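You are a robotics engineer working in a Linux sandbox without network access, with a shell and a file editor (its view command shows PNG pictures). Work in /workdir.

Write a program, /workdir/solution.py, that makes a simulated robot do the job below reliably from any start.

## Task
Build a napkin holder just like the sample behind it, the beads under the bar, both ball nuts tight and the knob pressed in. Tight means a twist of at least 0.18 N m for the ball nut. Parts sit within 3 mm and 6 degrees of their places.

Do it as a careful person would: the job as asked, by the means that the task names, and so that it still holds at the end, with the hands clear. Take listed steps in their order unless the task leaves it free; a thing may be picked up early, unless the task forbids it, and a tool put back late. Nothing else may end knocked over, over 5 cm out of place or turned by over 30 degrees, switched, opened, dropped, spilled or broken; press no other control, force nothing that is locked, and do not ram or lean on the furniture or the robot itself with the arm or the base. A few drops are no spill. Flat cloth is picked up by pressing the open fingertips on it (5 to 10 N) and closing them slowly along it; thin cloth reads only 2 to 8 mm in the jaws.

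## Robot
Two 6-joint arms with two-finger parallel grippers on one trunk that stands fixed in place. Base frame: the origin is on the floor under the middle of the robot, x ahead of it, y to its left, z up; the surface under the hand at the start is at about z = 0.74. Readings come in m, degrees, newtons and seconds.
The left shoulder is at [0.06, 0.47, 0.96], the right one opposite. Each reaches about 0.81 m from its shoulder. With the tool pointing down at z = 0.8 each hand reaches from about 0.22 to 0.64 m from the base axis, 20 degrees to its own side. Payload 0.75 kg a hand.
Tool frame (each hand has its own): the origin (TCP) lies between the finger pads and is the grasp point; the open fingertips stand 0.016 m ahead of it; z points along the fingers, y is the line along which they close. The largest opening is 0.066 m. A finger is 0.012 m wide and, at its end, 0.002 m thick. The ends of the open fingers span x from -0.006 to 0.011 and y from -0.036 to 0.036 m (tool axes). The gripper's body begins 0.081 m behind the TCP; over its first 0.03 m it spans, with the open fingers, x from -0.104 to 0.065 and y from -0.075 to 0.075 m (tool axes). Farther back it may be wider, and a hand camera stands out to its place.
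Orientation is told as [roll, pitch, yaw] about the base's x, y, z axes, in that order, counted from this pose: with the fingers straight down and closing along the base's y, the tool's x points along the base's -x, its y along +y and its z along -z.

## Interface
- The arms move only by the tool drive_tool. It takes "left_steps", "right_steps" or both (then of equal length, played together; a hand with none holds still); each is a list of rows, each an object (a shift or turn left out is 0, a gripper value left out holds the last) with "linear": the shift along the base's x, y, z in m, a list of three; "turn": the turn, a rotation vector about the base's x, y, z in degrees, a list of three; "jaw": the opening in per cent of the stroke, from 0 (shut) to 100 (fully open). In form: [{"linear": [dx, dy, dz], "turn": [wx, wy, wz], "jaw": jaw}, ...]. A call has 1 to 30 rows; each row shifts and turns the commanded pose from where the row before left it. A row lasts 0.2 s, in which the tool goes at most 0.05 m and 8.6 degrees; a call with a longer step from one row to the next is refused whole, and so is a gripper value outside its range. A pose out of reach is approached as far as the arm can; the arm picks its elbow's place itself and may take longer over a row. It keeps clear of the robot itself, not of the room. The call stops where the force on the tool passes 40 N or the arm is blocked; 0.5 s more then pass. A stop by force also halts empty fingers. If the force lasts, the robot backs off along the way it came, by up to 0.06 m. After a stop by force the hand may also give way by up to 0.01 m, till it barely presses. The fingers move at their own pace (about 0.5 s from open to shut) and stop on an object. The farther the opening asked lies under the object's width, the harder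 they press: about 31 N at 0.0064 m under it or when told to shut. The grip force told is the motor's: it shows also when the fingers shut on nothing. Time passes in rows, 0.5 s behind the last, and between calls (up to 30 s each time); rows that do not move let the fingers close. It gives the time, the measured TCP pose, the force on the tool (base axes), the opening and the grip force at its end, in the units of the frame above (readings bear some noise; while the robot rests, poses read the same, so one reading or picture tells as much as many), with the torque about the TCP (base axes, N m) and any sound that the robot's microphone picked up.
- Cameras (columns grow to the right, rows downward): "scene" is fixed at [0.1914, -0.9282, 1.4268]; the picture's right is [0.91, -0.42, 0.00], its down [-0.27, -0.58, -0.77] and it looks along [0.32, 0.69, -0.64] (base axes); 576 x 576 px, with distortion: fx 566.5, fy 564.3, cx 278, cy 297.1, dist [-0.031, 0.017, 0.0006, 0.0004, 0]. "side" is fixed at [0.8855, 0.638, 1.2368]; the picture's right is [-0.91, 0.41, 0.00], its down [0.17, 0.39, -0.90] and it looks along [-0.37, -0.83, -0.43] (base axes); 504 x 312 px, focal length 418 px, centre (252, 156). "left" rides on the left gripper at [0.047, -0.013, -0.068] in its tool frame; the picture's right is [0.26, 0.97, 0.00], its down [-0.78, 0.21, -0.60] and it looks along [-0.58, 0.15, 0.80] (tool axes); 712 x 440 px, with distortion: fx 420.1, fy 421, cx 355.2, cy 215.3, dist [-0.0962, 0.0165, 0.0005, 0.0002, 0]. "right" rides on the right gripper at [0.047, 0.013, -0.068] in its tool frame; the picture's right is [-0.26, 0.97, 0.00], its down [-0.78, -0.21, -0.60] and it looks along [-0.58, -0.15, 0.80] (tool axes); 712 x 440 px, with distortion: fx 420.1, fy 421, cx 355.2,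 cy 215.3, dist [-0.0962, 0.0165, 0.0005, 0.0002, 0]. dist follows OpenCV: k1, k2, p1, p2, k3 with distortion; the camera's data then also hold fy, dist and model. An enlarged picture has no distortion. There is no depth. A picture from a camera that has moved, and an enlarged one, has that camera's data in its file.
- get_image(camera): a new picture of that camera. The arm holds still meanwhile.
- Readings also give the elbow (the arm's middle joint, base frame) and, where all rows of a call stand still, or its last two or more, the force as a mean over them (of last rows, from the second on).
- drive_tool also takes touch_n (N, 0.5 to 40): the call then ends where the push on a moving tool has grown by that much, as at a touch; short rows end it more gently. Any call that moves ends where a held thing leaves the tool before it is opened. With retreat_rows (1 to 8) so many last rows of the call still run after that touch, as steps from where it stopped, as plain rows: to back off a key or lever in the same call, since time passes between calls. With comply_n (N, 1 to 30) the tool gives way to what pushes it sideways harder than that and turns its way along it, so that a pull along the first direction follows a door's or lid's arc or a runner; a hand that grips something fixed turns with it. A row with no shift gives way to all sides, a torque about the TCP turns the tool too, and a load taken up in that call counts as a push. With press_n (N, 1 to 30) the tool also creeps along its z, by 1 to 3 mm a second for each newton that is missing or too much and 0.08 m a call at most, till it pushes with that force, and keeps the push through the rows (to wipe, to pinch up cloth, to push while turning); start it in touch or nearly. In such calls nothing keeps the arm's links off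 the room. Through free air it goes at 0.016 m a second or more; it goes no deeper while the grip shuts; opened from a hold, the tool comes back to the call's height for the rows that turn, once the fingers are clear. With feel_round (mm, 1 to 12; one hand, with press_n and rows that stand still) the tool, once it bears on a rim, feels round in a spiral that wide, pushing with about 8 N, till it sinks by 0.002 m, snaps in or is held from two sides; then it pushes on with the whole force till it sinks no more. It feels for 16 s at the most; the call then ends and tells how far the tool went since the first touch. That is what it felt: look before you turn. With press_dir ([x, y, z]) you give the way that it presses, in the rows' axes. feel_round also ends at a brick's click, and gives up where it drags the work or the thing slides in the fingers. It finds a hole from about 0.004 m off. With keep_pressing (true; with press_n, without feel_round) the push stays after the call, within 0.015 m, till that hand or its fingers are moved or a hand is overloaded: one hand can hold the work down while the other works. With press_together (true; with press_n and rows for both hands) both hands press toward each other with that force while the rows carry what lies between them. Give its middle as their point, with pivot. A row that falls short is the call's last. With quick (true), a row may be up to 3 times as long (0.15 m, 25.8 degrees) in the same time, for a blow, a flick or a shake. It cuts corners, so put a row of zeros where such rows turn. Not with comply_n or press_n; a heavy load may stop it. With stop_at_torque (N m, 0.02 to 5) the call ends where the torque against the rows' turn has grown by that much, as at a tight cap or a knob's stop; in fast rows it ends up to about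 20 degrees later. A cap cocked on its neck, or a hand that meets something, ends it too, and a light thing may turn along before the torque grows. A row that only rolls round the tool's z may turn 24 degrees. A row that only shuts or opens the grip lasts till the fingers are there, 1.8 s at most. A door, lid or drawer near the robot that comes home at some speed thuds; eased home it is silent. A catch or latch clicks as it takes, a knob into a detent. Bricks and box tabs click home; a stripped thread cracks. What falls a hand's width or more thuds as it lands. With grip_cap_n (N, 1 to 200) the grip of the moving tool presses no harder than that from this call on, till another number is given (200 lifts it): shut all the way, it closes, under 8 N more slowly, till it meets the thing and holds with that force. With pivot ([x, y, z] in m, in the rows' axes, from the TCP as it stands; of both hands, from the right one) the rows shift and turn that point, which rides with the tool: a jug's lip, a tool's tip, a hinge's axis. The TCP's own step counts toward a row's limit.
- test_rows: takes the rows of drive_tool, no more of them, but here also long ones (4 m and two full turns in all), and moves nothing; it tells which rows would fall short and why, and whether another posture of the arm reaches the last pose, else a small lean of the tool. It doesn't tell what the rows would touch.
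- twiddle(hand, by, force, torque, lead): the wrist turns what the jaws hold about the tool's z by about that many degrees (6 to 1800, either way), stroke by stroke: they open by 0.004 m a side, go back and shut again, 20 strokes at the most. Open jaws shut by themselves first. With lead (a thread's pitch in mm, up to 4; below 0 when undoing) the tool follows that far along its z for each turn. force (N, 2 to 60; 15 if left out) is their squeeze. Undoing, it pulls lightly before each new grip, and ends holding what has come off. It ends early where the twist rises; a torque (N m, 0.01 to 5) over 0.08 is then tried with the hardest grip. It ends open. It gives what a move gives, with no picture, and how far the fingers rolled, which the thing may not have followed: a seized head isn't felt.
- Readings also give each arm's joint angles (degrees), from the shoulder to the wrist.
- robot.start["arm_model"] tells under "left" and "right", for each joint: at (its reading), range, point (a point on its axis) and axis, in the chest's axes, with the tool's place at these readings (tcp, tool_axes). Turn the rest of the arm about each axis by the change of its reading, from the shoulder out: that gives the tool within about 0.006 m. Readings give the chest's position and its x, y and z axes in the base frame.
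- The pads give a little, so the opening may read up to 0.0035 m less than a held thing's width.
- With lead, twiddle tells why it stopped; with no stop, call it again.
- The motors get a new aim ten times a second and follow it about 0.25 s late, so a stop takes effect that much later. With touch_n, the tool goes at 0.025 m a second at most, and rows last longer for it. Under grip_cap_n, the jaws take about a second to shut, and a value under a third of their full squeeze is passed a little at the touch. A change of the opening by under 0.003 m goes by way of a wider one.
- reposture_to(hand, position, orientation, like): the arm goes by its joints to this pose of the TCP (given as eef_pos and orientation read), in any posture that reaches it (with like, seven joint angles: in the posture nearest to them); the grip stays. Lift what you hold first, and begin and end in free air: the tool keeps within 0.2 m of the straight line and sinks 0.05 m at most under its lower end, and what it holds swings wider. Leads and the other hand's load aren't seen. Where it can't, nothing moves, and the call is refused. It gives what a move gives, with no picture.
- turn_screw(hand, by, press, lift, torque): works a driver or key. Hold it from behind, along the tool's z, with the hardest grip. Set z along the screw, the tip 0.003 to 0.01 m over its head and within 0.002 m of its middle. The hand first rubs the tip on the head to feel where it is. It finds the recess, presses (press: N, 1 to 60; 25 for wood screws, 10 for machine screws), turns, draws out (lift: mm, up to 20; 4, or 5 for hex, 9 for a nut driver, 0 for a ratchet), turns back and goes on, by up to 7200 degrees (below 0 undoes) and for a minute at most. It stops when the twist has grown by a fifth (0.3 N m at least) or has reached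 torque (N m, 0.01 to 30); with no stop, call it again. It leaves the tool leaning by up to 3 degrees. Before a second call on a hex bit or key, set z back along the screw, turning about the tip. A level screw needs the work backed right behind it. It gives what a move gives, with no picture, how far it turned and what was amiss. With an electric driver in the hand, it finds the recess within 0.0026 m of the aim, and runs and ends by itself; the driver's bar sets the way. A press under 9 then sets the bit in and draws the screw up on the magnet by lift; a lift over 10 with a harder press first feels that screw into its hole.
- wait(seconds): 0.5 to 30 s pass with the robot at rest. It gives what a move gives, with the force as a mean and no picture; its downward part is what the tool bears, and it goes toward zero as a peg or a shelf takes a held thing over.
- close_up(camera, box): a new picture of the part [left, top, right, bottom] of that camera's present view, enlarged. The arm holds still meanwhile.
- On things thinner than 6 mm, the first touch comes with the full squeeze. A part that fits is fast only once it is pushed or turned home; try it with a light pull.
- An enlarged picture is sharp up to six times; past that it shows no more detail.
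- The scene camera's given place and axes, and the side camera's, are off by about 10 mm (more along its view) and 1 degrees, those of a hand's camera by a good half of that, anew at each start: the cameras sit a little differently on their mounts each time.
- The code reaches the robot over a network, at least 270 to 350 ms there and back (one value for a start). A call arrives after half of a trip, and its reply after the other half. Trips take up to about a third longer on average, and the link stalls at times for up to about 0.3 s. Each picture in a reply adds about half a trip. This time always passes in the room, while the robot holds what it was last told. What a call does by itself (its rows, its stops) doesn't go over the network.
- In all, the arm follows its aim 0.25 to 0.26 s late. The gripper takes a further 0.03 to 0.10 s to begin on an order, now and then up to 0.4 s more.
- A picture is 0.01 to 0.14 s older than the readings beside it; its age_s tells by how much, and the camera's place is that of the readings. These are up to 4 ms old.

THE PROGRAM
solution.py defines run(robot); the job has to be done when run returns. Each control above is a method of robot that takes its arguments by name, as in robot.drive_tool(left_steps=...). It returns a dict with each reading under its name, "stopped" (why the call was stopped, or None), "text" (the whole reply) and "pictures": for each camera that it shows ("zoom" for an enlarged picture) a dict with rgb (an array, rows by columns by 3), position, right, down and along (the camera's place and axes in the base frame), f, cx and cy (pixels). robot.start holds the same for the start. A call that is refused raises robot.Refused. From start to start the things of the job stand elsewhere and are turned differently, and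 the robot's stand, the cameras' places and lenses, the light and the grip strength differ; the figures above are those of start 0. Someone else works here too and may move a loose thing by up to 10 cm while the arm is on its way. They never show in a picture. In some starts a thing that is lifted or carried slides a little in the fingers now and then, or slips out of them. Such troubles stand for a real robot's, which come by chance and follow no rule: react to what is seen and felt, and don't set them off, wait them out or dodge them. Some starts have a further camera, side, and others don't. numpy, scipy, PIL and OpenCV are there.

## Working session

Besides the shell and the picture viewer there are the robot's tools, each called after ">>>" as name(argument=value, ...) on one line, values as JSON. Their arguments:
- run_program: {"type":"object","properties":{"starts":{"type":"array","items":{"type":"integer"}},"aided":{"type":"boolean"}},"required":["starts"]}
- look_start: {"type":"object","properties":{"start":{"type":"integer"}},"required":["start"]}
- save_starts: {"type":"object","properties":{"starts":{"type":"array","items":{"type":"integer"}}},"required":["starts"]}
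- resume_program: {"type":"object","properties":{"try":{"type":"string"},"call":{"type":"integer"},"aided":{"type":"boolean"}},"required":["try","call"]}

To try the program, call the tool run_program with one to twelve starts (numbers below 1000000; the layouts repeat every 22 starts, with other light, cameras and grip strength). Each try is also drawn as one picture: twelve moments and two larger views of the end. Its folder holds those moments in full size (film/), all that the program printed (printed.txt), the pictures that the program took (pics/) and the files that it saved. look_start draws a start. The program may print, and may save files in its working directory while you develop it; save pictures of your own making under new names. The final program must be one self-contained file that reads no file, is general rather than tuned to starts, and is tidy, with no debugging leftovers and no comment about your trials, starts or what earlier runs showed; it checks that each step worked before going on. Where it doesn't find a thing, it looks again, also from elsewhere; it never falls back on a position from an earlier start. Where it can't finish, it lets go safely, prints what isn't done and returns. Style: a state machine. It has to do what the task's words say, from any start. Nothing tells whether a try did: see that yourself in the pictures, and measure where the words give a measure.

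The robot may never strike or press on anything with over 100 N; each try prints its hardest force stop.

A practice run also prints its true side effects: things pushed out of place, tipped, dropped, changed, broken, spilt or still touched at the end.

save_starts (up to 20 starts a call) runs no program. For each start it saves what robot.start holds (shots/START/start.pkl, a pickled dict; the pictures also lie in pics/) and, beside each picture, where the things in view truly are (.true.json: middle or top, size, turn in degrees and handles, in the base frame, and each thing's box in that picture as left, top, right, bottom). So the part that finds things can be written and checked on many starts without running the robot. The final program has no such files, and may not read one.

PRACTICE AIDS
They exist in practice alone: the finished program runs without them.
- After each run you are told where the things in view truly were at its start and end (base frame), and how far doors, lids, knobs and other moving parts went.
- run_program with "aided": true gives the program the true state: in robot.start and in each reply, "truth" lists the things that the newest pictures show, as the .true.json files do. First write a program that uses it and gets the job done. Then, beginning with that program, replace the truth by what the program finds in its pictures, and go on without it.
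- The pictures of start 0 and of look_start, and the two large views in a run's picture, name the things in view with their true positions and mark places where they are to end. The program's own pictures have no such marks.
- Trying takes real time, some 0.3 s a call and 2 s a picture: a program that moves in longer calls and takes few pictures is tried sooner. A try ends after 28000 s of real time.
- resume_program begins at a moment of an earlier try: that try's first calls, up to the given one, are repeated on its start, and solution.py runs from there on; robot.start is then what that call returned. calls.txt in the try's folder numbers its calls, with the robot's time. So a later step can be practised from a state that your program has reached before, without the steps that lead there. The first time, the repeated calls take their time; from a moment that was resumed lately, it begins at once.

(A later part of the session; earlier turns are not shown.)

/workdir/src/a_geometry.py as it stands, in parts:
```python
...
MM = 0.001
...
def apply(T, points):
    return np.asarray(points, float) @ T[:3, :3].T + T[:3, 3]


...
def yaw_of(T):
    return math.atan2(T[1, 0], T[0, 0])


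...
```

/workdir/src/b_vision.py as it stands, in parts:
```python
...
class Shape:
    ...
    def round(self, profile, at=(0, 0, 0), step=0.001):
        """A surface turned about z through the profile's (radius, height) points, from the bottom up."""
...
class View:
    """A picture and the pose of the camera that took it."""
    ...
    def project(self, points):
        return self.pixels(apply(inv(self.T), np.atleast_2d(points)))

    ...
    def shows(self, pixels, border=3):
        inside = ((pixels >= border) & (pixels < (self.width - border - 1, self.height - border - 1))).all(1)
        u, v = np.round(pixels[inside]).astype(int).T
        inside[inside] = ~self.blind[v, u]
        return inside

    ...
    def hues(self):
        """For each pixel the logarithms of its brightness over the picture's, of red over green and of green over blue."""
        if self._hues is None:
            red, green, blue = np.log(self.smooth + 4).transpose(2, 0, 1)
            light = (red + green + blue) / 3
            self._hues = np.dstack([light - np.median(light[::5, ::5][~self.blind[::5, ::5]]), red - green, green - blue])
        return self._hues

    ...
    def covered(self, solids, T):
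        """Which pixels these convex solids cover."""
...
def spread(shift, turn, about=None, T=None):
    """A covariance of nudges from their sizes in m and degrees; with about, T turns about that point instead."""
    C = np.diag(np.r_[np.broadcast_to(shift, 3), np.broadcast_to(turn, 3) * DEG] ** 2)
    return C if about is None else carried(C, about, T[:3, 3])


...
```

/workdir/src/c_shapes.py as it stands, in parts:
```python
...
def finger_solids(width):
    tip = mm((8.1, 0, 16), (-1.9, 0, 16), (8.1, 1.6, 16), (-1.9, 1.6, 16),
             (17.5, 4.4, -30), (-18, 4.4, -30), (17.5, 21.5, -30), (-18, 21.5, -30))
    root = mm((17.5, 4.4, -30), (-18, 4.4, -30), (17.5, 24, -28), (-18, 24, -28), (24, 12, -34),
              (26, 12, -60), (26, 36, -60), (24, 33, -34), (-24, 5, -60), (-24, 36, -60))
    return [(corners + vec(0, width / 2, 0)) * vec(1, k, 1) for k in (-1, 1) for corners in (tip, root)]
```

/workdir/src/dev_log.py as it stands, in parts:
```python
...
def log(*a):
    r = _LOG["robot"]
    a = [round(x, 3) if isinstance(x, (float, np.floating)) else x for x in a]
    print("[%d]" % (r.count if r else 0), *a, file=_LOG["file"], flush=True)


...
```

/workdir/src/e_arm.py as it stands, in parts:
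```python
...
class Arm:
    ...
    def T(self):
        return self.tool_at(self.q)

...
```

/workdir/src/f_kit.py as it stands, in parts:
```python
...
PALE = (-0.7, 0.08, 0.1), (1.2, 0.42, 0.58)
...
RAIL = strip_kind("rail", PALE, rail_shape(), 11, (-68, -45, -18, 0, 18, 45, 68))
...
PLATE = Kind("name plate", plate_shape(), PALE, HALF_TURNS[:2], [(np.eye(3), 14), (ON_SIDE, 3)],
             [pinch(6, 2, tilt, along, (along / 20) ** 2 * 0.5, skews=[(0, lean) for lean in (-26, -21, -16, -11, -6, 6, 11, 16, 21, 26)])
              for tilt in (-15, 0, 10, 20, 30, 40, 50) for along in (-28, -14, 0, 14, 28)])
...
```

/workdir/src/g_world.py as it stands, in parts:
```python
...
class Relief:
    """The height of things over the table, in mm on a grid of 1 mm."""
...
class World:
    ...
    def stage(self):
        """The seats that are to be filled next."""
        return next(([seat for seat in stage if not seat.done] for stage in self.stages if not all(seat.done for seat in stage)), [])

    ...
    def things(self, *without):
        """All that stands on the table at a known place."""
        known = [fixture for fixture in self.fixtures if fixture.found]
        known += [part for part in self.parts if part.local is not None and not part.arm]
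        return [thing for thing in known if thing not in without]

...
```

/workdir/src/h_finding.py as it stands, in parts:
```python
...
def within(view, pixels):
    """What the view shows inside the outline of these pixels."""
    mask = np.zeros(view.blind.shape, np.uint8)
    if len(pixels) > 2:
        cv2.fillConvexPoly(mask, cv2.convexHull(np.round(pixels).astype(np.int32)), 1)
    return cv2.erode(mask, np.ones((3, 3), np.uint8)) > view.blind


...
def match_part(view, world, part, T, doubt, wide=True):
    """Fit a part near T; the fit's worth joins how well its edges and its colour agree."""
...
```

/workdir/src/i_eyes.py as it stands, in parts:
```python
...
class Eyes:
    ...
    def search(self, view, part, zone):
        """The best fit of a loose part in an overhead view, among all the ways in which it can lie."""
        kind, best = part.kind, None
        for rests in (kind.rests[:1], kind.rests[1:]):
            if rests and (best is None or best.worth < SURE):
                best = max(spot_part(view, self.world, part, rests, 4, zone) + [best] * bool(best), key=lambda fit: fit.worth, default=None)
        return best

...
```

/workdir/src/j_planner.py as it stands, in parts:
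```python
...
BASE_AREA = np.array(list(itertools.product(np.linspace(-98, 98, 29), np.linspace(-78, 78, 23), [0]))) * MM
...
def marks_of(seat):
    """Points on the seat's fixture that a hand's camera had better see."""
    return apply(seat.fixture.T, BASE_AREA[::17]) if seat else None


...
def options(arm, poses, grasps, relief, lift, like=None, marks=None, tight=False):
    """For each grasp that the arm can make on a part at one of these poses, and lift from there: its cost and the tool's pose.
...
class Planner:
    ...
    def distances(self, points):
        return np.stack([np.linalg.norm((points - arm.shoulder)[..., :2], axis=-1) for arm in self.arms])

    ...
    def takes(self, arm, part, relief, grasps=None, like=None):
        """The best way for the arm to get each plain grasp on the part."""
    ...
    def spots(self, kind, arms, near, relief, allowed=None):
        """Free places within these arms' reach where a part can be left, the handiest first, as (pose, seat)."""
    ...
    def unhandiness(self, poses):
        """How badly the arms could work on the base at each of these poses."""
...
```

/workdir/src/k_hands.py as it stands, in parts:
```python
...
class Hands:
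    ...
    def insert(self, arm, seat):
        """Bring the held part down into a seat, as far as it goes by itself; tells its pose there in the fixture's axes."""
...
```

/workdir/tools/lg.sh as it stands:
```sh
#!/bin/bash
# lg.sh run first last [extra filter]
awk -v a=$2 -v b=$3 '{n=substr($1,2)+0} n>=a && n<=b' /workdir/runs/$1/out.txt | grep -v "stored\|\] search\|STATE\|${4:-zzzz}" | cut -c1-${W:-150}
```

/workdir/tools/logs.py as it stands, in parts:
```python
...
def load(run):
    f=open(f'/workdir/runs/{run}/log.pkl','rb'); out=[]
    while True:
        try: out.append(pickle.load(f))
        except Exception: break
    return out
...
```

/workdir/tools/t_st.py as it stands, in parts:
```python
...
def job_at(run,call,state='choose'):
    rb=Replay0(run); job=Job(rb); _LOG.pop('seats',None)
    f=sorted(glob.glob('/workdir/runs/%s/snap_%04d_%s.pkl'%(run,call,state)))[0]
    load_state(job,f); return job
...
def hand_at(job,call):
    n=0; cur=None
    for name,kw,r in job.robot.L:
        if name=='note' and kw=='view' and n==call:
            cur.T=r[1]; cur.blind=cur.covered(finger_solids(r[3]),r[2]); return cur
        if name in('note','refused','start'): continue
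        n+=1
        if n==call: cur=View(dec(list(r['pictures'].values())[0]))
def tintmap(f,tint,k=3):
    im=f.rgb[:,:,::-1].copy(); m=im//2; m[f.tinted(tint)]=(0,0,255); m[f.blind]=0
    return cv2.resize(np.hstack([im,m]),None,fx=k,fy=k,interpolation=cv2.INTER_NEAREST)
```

View /workdir/view/out.png

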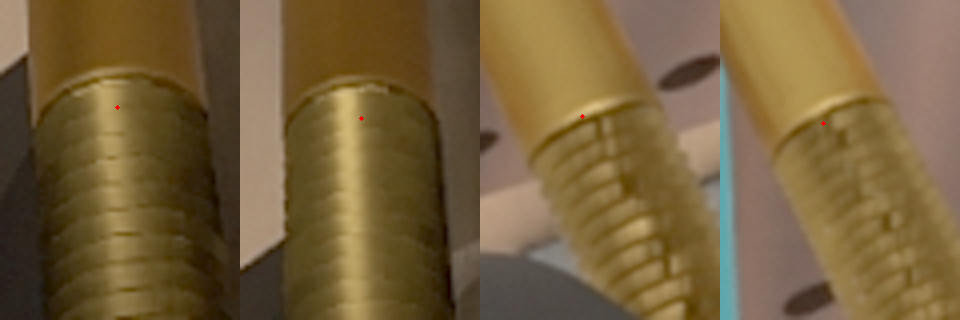

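```bash
cd /workdir/tools; cat > /tmp/d4.py <<'EOF'
import sys; sys.path.insert(0,'/workdir/tools')
from t_st import *
job=job_at('028_start2212',631); w=job.world; pl=job.planner
seat=w.stage[0]; print(seat.T[:3,3],pl.distances(seat.T[:3,3]),pl.unhandiness(w.base.T[None]), np.degrees(yaw_of(w.base.T)))
p=next(p for p in w.parts if p.kind is RAIL and not p.done); rel=Relief(w.things(p))
fitting=[g for g in RAIL.grasps if g.fitting and g.plain is g]
for arm in job.arms:
    o=options(arm,seat.T@RAIL.alike,fitting,rel,.0365,marks=marks_of(seat)); print(arm.hand,sorted(round(c,1) for c,_ in o.values())[:8], len(pl.takes(arm,p,rel)))
sp=pl.spots(RAIL,job.arms,seat.T[:3,3],rel); print([(T[:2,3].round(2).tolist(),pl.distances(T[:3,3]).round(2).tolist()) for T,_ in sp][::4])
EOF
python3 /tmp/d4.py; cd ..; n=$(grep "MOVE name plate" runs/028_start2217/out.txt | head -1 | sed 's/\[\([0-9]*\)\].*/\1/'); W=130 tools/lg.sh 028_start2217 $n $((n+75)) "go \|settle\|look" | cut -c1-130 | head -40
```

```text
[0.44 0.07 0.83] [0.55 0.66] [1.18] 87.43004226508589
left [np.float64(0.0), np.float64(0.0), np.float64(0.1), np.float64(0.1), np.float64(0.1), np.float64(0.1), np.float64(0.1), np.float64(0.1)] 0
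right [] 54
[([0.56, -0.01], [0.7, 0.68]), ([0.56, -0.04], [0.72, 0.66]), ([0.59, -0.03], [0.73, 0.69]), ([0.62, 0.0], [0.73, 0.73]), ([0.47, -0.15], [0.74, 0.52]), ([0.59, -0.06], [0.75, 0.67])]
[633] inspect dark spindle 0.95 0.97/155 [ 0.14  0.46  0.36 -0.14 -0.1   0.  ]
[633] CHECK dark spindle 0.4
[633] MOVE name plate left 0.5/5.4 False [0.55 0.16 0.77] [0.32 0.   0.75]
[636] refind name plate 0.98 1.00/52 [-0.85  0.74 -0.15 -0.13  0.04  0.16]
[639] down [-0.7   0.95 -1.41  0.42  0.38 -0.18] [-0.8  0.   1. ]
[640] grip 4.7 33.0 [-0.33  0.74 -1.48  0.39  0.28 -0.26] [ 1.4 -0.4  4.9]
[641] lift [ 0.32  1.02 19.71  0.4   0.46 -0.18] [-1.  -0.3 -2.4]
[643] hold name plate [(0.88, 70)] [ 0.45  0.21  0.23 -0.26 -0.7   0.12]
[645] down [-0.29  1.35 -0.06  0.31  0.25 -0.49] [-1.   1.   2.3]
[648] MOVE name plate right 0.3/0.8 True [0.32 0.   0.75] [ 0.4  -0.18  0.78]
[651] refind name plate 0.37 0.95/111 [-0.74 -1.24 -0.06  0.47 -0.26  0.01]
[651]   other 0.73 0.28 0.47/54 [ -2.84   7.3   -0.05  -0.    -0.   176.5 ]
[651] TROUBLE a name plate is not where it was
[663] confirm base 0.84/745 [-1.44 -2.45 -2.72 -0.09  0.03  0.06]
[663] confirm rack 0.92/337 [-3.11 -0.96 -3.14 -0.07  0.01  0.08]
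[663] confirm tray 1.00/244 [ 0.03 -0.03 -0.39  0.09  0.04  0.  ]
[663] MOVE name plate left 0.5/5.3 False [0.55 0.16 0.77] [0.32 0.   0.75]
[665] refind name plate 0.38 0.98/41 [-2.87 -0.13  0.04  0.07 -0.11  0.04]
[665]   other 0.58 0.56 0.92/50 [ 2.12 -4.75 -4.5  -0.03  0.02 -0.07]
[672] down [-1.18  0.56 -2.93 -0.12  0.15 -0.1 ] [-3.   0.7  1.4]
[673] grip 0.0 26.2 [-1.83  2.08 -4.23  0.31  0.34 -0.28] [-3.3  2.2  0.6]
[674] TROUBLE the fingers did not close on the name plate
[686] confirm base 0.84/751 [-0.88 -2.15 -2.38 -0.07  0.07 -0.04]
[686] confirm rack 0.96/312 [-1.38  0.99  0.21 -0.14  0.    0.15]
[686] confirm tray 1.00/245 [ 0.02 -0.08 -0.27  0.09  0.05 -0.03]
[686] gone name plate [0.55 0.15 0.77]
[686] MOVE name plate left 0.6/5.3 False [0.55 0.16 0.77] [0.32 0.   0.75]
[688] refind name plate 0.34 0.91/49 [-2.68  2.96 -0.04 -0.16 -0.08 -0.2 ]
[688]   other 0.57 0.53 0.96/49 [ 2.08 12.28 -4.55 -0.03  0.02  0.01]
[690] refind name plate 0.36 0.64/86 [-0.24 -0.82 -0.22 -1.77 -0.5  -0.34]
[690]   other 0.44 0.28 0.51/96 [-3.45  5.18 11.75  0.02 -0.4   0.13]
[690] TROUBLE a name plate is not where it was
[702] confirm base 0.83/761 [-0.58 -1.61 -1.87 -0.1   0.1  -0.05]
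[702] confirm rack 0.93/331 [-0.55 -0.05 -0.45 -0.12  0.04 -0.  ]
[702] confirm tray 1.00/245 [-0.01 -0.13 -0.25  0.09  0.04 -0.02]
[702] MOVE name plate left 0.6/5.3 False [0.55 0.16 0.77] [0.32 0.   0.75]
[704] refind name plate 0.33 0.88/48 [-2.55  3.45 -0.04 -0.2  -0.07 -0.19]
[704]   other 0.53 0.42 0.65/84 [-0.6   3.78  7.63 -0.03 -0.15 -0.09]
[704] TROUBLE a name plate is not where it was
```

```bash
cd /workdir/tools; cat > /tmp/d5.py <<'EOF'
import sys; sys.path.insert(0,'/workdir/tools')
from t_st import *
job=job_at('028_start2217',648); w=job.world
p=next(p for p in w.parts if p.kind is PLATE)
v=hand_at(job,651); fit=match_part(v,w,p,p.T,spread(.002,1.5)); ins=within(v,fit.pixels)
print(np.percentile(v.hues()[ins],[10,50,90],axis=0).T, np.median(v.hues()[~v.blind],axis=0))
v2=hand_at(job,665)
cv2.imwrite('/workdir/view/out.png',np.vstack([tintmap(v,PALE,0.65),tintmap(v2,PALE,0.65)]))
# colour share of good edge fits in all runs
import re
for d in sorted(glob.glob('/workdir/runs/02[68]_*')):
    bad=[l.split('[')[1].replace('refind ','').strip() for l in open(d+'/out.txt') if 'refind' in l and (m:=re.search(r' (-?[\d.]+) ([\d.]+)/(\d+)',l)) and float(m[2])>.8 and float(m[1])<.75*float(m[2]) and int(m[3])>40]
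    if bad: print(d[-9:],bad[:5])
EOF
python3 /tmp/d5.py | cut -c1-230
```

```text
[[-0.44  0.06  0.32]
 [ 0.03  0.05  0.06]
 [ 0.17  0.22  0.25]] [0.   0.08 0.16]
26_start0 ['296] pale spindle 0.54 0.93/131']
6_start14 ['343] pale spindle 0.56 0.93/125']
start2205 ['803] collar 0.70 0.96/93']
start2208 ['123] rail 0.45 0.91/294', '135] rail 0.34 0.81/295']
start2213 ['401] pale spindle 0.53 0.94/129']
start2217 ['651] name plate 0.37 0.95/111', '665] name plate 0.38 0.98/41', '688] name plate 0.34 0.91/49', '704] name plate 0.33 0.88/48', '718] name plate 0.34 0.91/49']
start2219 ['345] pale spindle 0.66 0.96/141']
```

View /workdir/view/out.png

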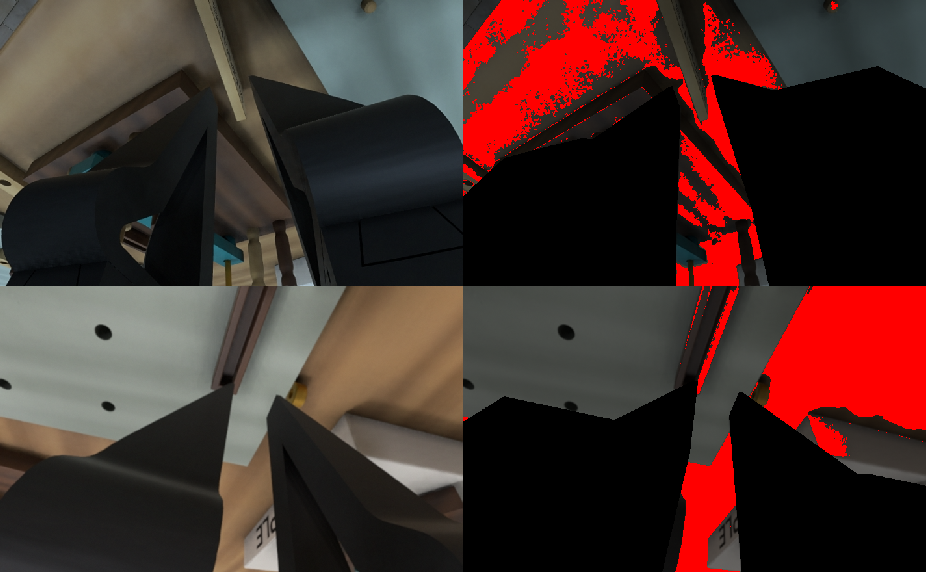

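```bash
cd /workdir/tools; grep -n "^class View" -A32 ../src/b_vision.py | cut -c1-160; cat > /tmp/d6.py <<'EOF'
import sys; sys.path.insert(0,'/workdir/tools')
from t_st import *
G=np.array(list(itertools.product(np.linspace(-135,135,19),np.linspace(-105,105,15),[0])))*MM
for d in sorted(glob.glob('/workdir/runs/027_*')+glob.glob('/workdir/runs/028_*2203')+glob.glob('/workdir/runs/028_*2205')+glob.glob('/workdir/runs/028_*221[45]')):
    f=open(d+'/log.pkl','rb'); out={}; base={}; n=0; sc=None
    while n<22:
        name,kw,r=pickle.load(f)
        if name=='note' and kw=='view':
            v=View(dec(pic)); v.T=r[1]; v.blind=v.covered(finger_solids(r[3]),r[2]); fx=dict(r[4])
            for vv,h in ((v,r[0]),(sc,'scene')):
              for k,pts,dst in (('rack',G,out),('tray',G,out),('base',BASE_AREA*.85,base)):
                px=vv.project(apply(fx[k],pts)); px=px[vv.shows(px)].round().astype(int)
                if len(px)>60: dst.setdefault(h,[]).append(np.median(vv.hues()[px[:,1],px[:,0]],0)[1:])
        if name in('note','refused','start'): continue
        n+=1
        if r.get('pictures'):
            pic=list(r['pictures'].values())[0]
            if kw['camera']=='scene' and name=='get_image': sc=View(dec(pic))
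    print(d[-4:],*['%s %s %s'%(h[0],np.median(out[h],0),np.median(base[h],0)-np.median(out[h],0)) for h in ('left','right','scene')])
EOF
python3 /tmp/d6.py
```

```text
149:class View:
150-    """A picture and the pose of the camera that took it."""
151-
152-    def __init__(self, picture):
153-        self.rgb = np.ascontiguousarray(picture["rgb"])
154-        self.height, self.width = self.rgb.shape[:2]
155-        self.f = vec(picture["f"], picture.get("fy") or picture["f"])
156-        self.centre = vec(picture["cx"], picture["cy"])
157-        self.dist = np.array(picture["dist"] if picture.get("dist") is not None else np.zeros(5), float)
158-        u, _, vt = np.linalg.svd(np.c_[picture["right"], picture["down"], picture["along"]])
159-        self.T = pose(picture["position"], u @ vt)
160-        self.blind = np.zeros((self.height, self.width), bool)
161-        self.marks, self._maps, self._hues = [], {}, None
162-
163-    @functools.cached_property
164-    def smooth(self):
165-        return cv2.GaussianBlur(self.rgb.astype(np.float32), (0, 0), 0.7)
166-
167-    def pixels(self, local):
168-        """Where points given in the camera's axes fall in the picture."""
169-        xy = local[:, :2] / np.maximum(local[:, 2:], 1e-3)
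170-        if self.dist.any():
171-            k1, k2, p1, p2, k3 = self.dist
172-            x, y = xy.T
173-            r2 = np.minimum(x * x + y * y, 2.0)
174-            xy = xy * (1 + r2 * (k1 + r2 * (k2 + r2 * k3)))[:, None] + np.c_[
175-                2 * p1 * x * y + p2 * (r2 + 2 * x * x), p1 * (r2 + 2 * y * y) + 2 * p2 * x * y]
176-        return xy * self.f + self.centre
177-
178-    def project(self, points):
179-        return self.pixels(apply(inv(self.T), np.atleast_2d(points)))
180-
181-    def rays(self, pixels):
2201 l [-0.    0.07] [0.29 0.11] r [-0.03  0.05] [0.29 0.11] s [-0.04  0.05] [0.26 0.06]
2202 l [-0.04  0.03] [0.3 0.1] r [-0.03  0.03] [0.29 0.1 ] s [0.01 0.06] [0.2  0.01]
2206 l [-0.04  0.04] [0.27 0.08] r [0.02 0.09] [0.3  0.12] s [0.   0.08] [0.27 0.07]
2207 l [-0.01  0.06] [0.27 0.08] r [-0.01  0.06] [0.29 0.1 ] s [-0.03  0.04] [0.28 0.08]
2208 l [0.  0.1] [0.29 0.09] r [-0.02  0.06] [0.35 0.17] s [0.01 0.07] [0.27 0.07]
2209 l [-0.01  0.03] [0.32 0.13] r [0.03 0.06] [0.33 0.14] s [-0.05  0.01] [0.26 0.06]
2211 l [-0.01  0.08] [0.33 0.14] r [0.04 0.11] [0.31 0.13] s [0.02 0.08] [0.29 0.1 ]
2212 l [-0.02  0.05] [0.24 0.05] r [-0.02  0.05] [0.3  0.11] s [0.01 0.06] [0.24 0.05]
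2213 l [-0.05  0.07] [0.32 0.13] r [-0.04  0.05] [0.31 0.12] s [-0.06  0.04] [0.24 0.05]
2216 l [-0.01  0.05] [0.3  0.11] r [-0.09 -0.01] [0.3  0.11] s [-0.08  0.04] [0.23 0.03]
2217 l [-0.04  0.06] [0.31 0.11] r [-0.18 -0.02] [0.3 0.1] s [-0.03  0.04] [0.25 0.06]
2219 l [-0.03  0.03] [0.31 0.13] r [-0.01  0.04] [0.3  0.11] s [0.03 0.07] [0.29 0.1 ]
2203 l [-0.08 -0.  ] [0.3 0.1] r [-0.07  0.01] [0.29 0.09] s [-0.05  0.03] [0.27 0.08]
2205 l [-0.02  0.07] [0.3  0.11] r [-0.06  0.04] [0.3  0.11] s [-0.07  0.04] [0.18 0.01]
2214 l [-0.07  0.01] [0.28 0.09] r [-0.05  0.02] [0.3  0.11] s [0.   0.06] [0.24 0.06]
2215 l [0.01 0.06] [0.23 0.04] r [-0.01  0.06] [0.32 0.13] s [0.01 0.08] [0.23 0.05]
```

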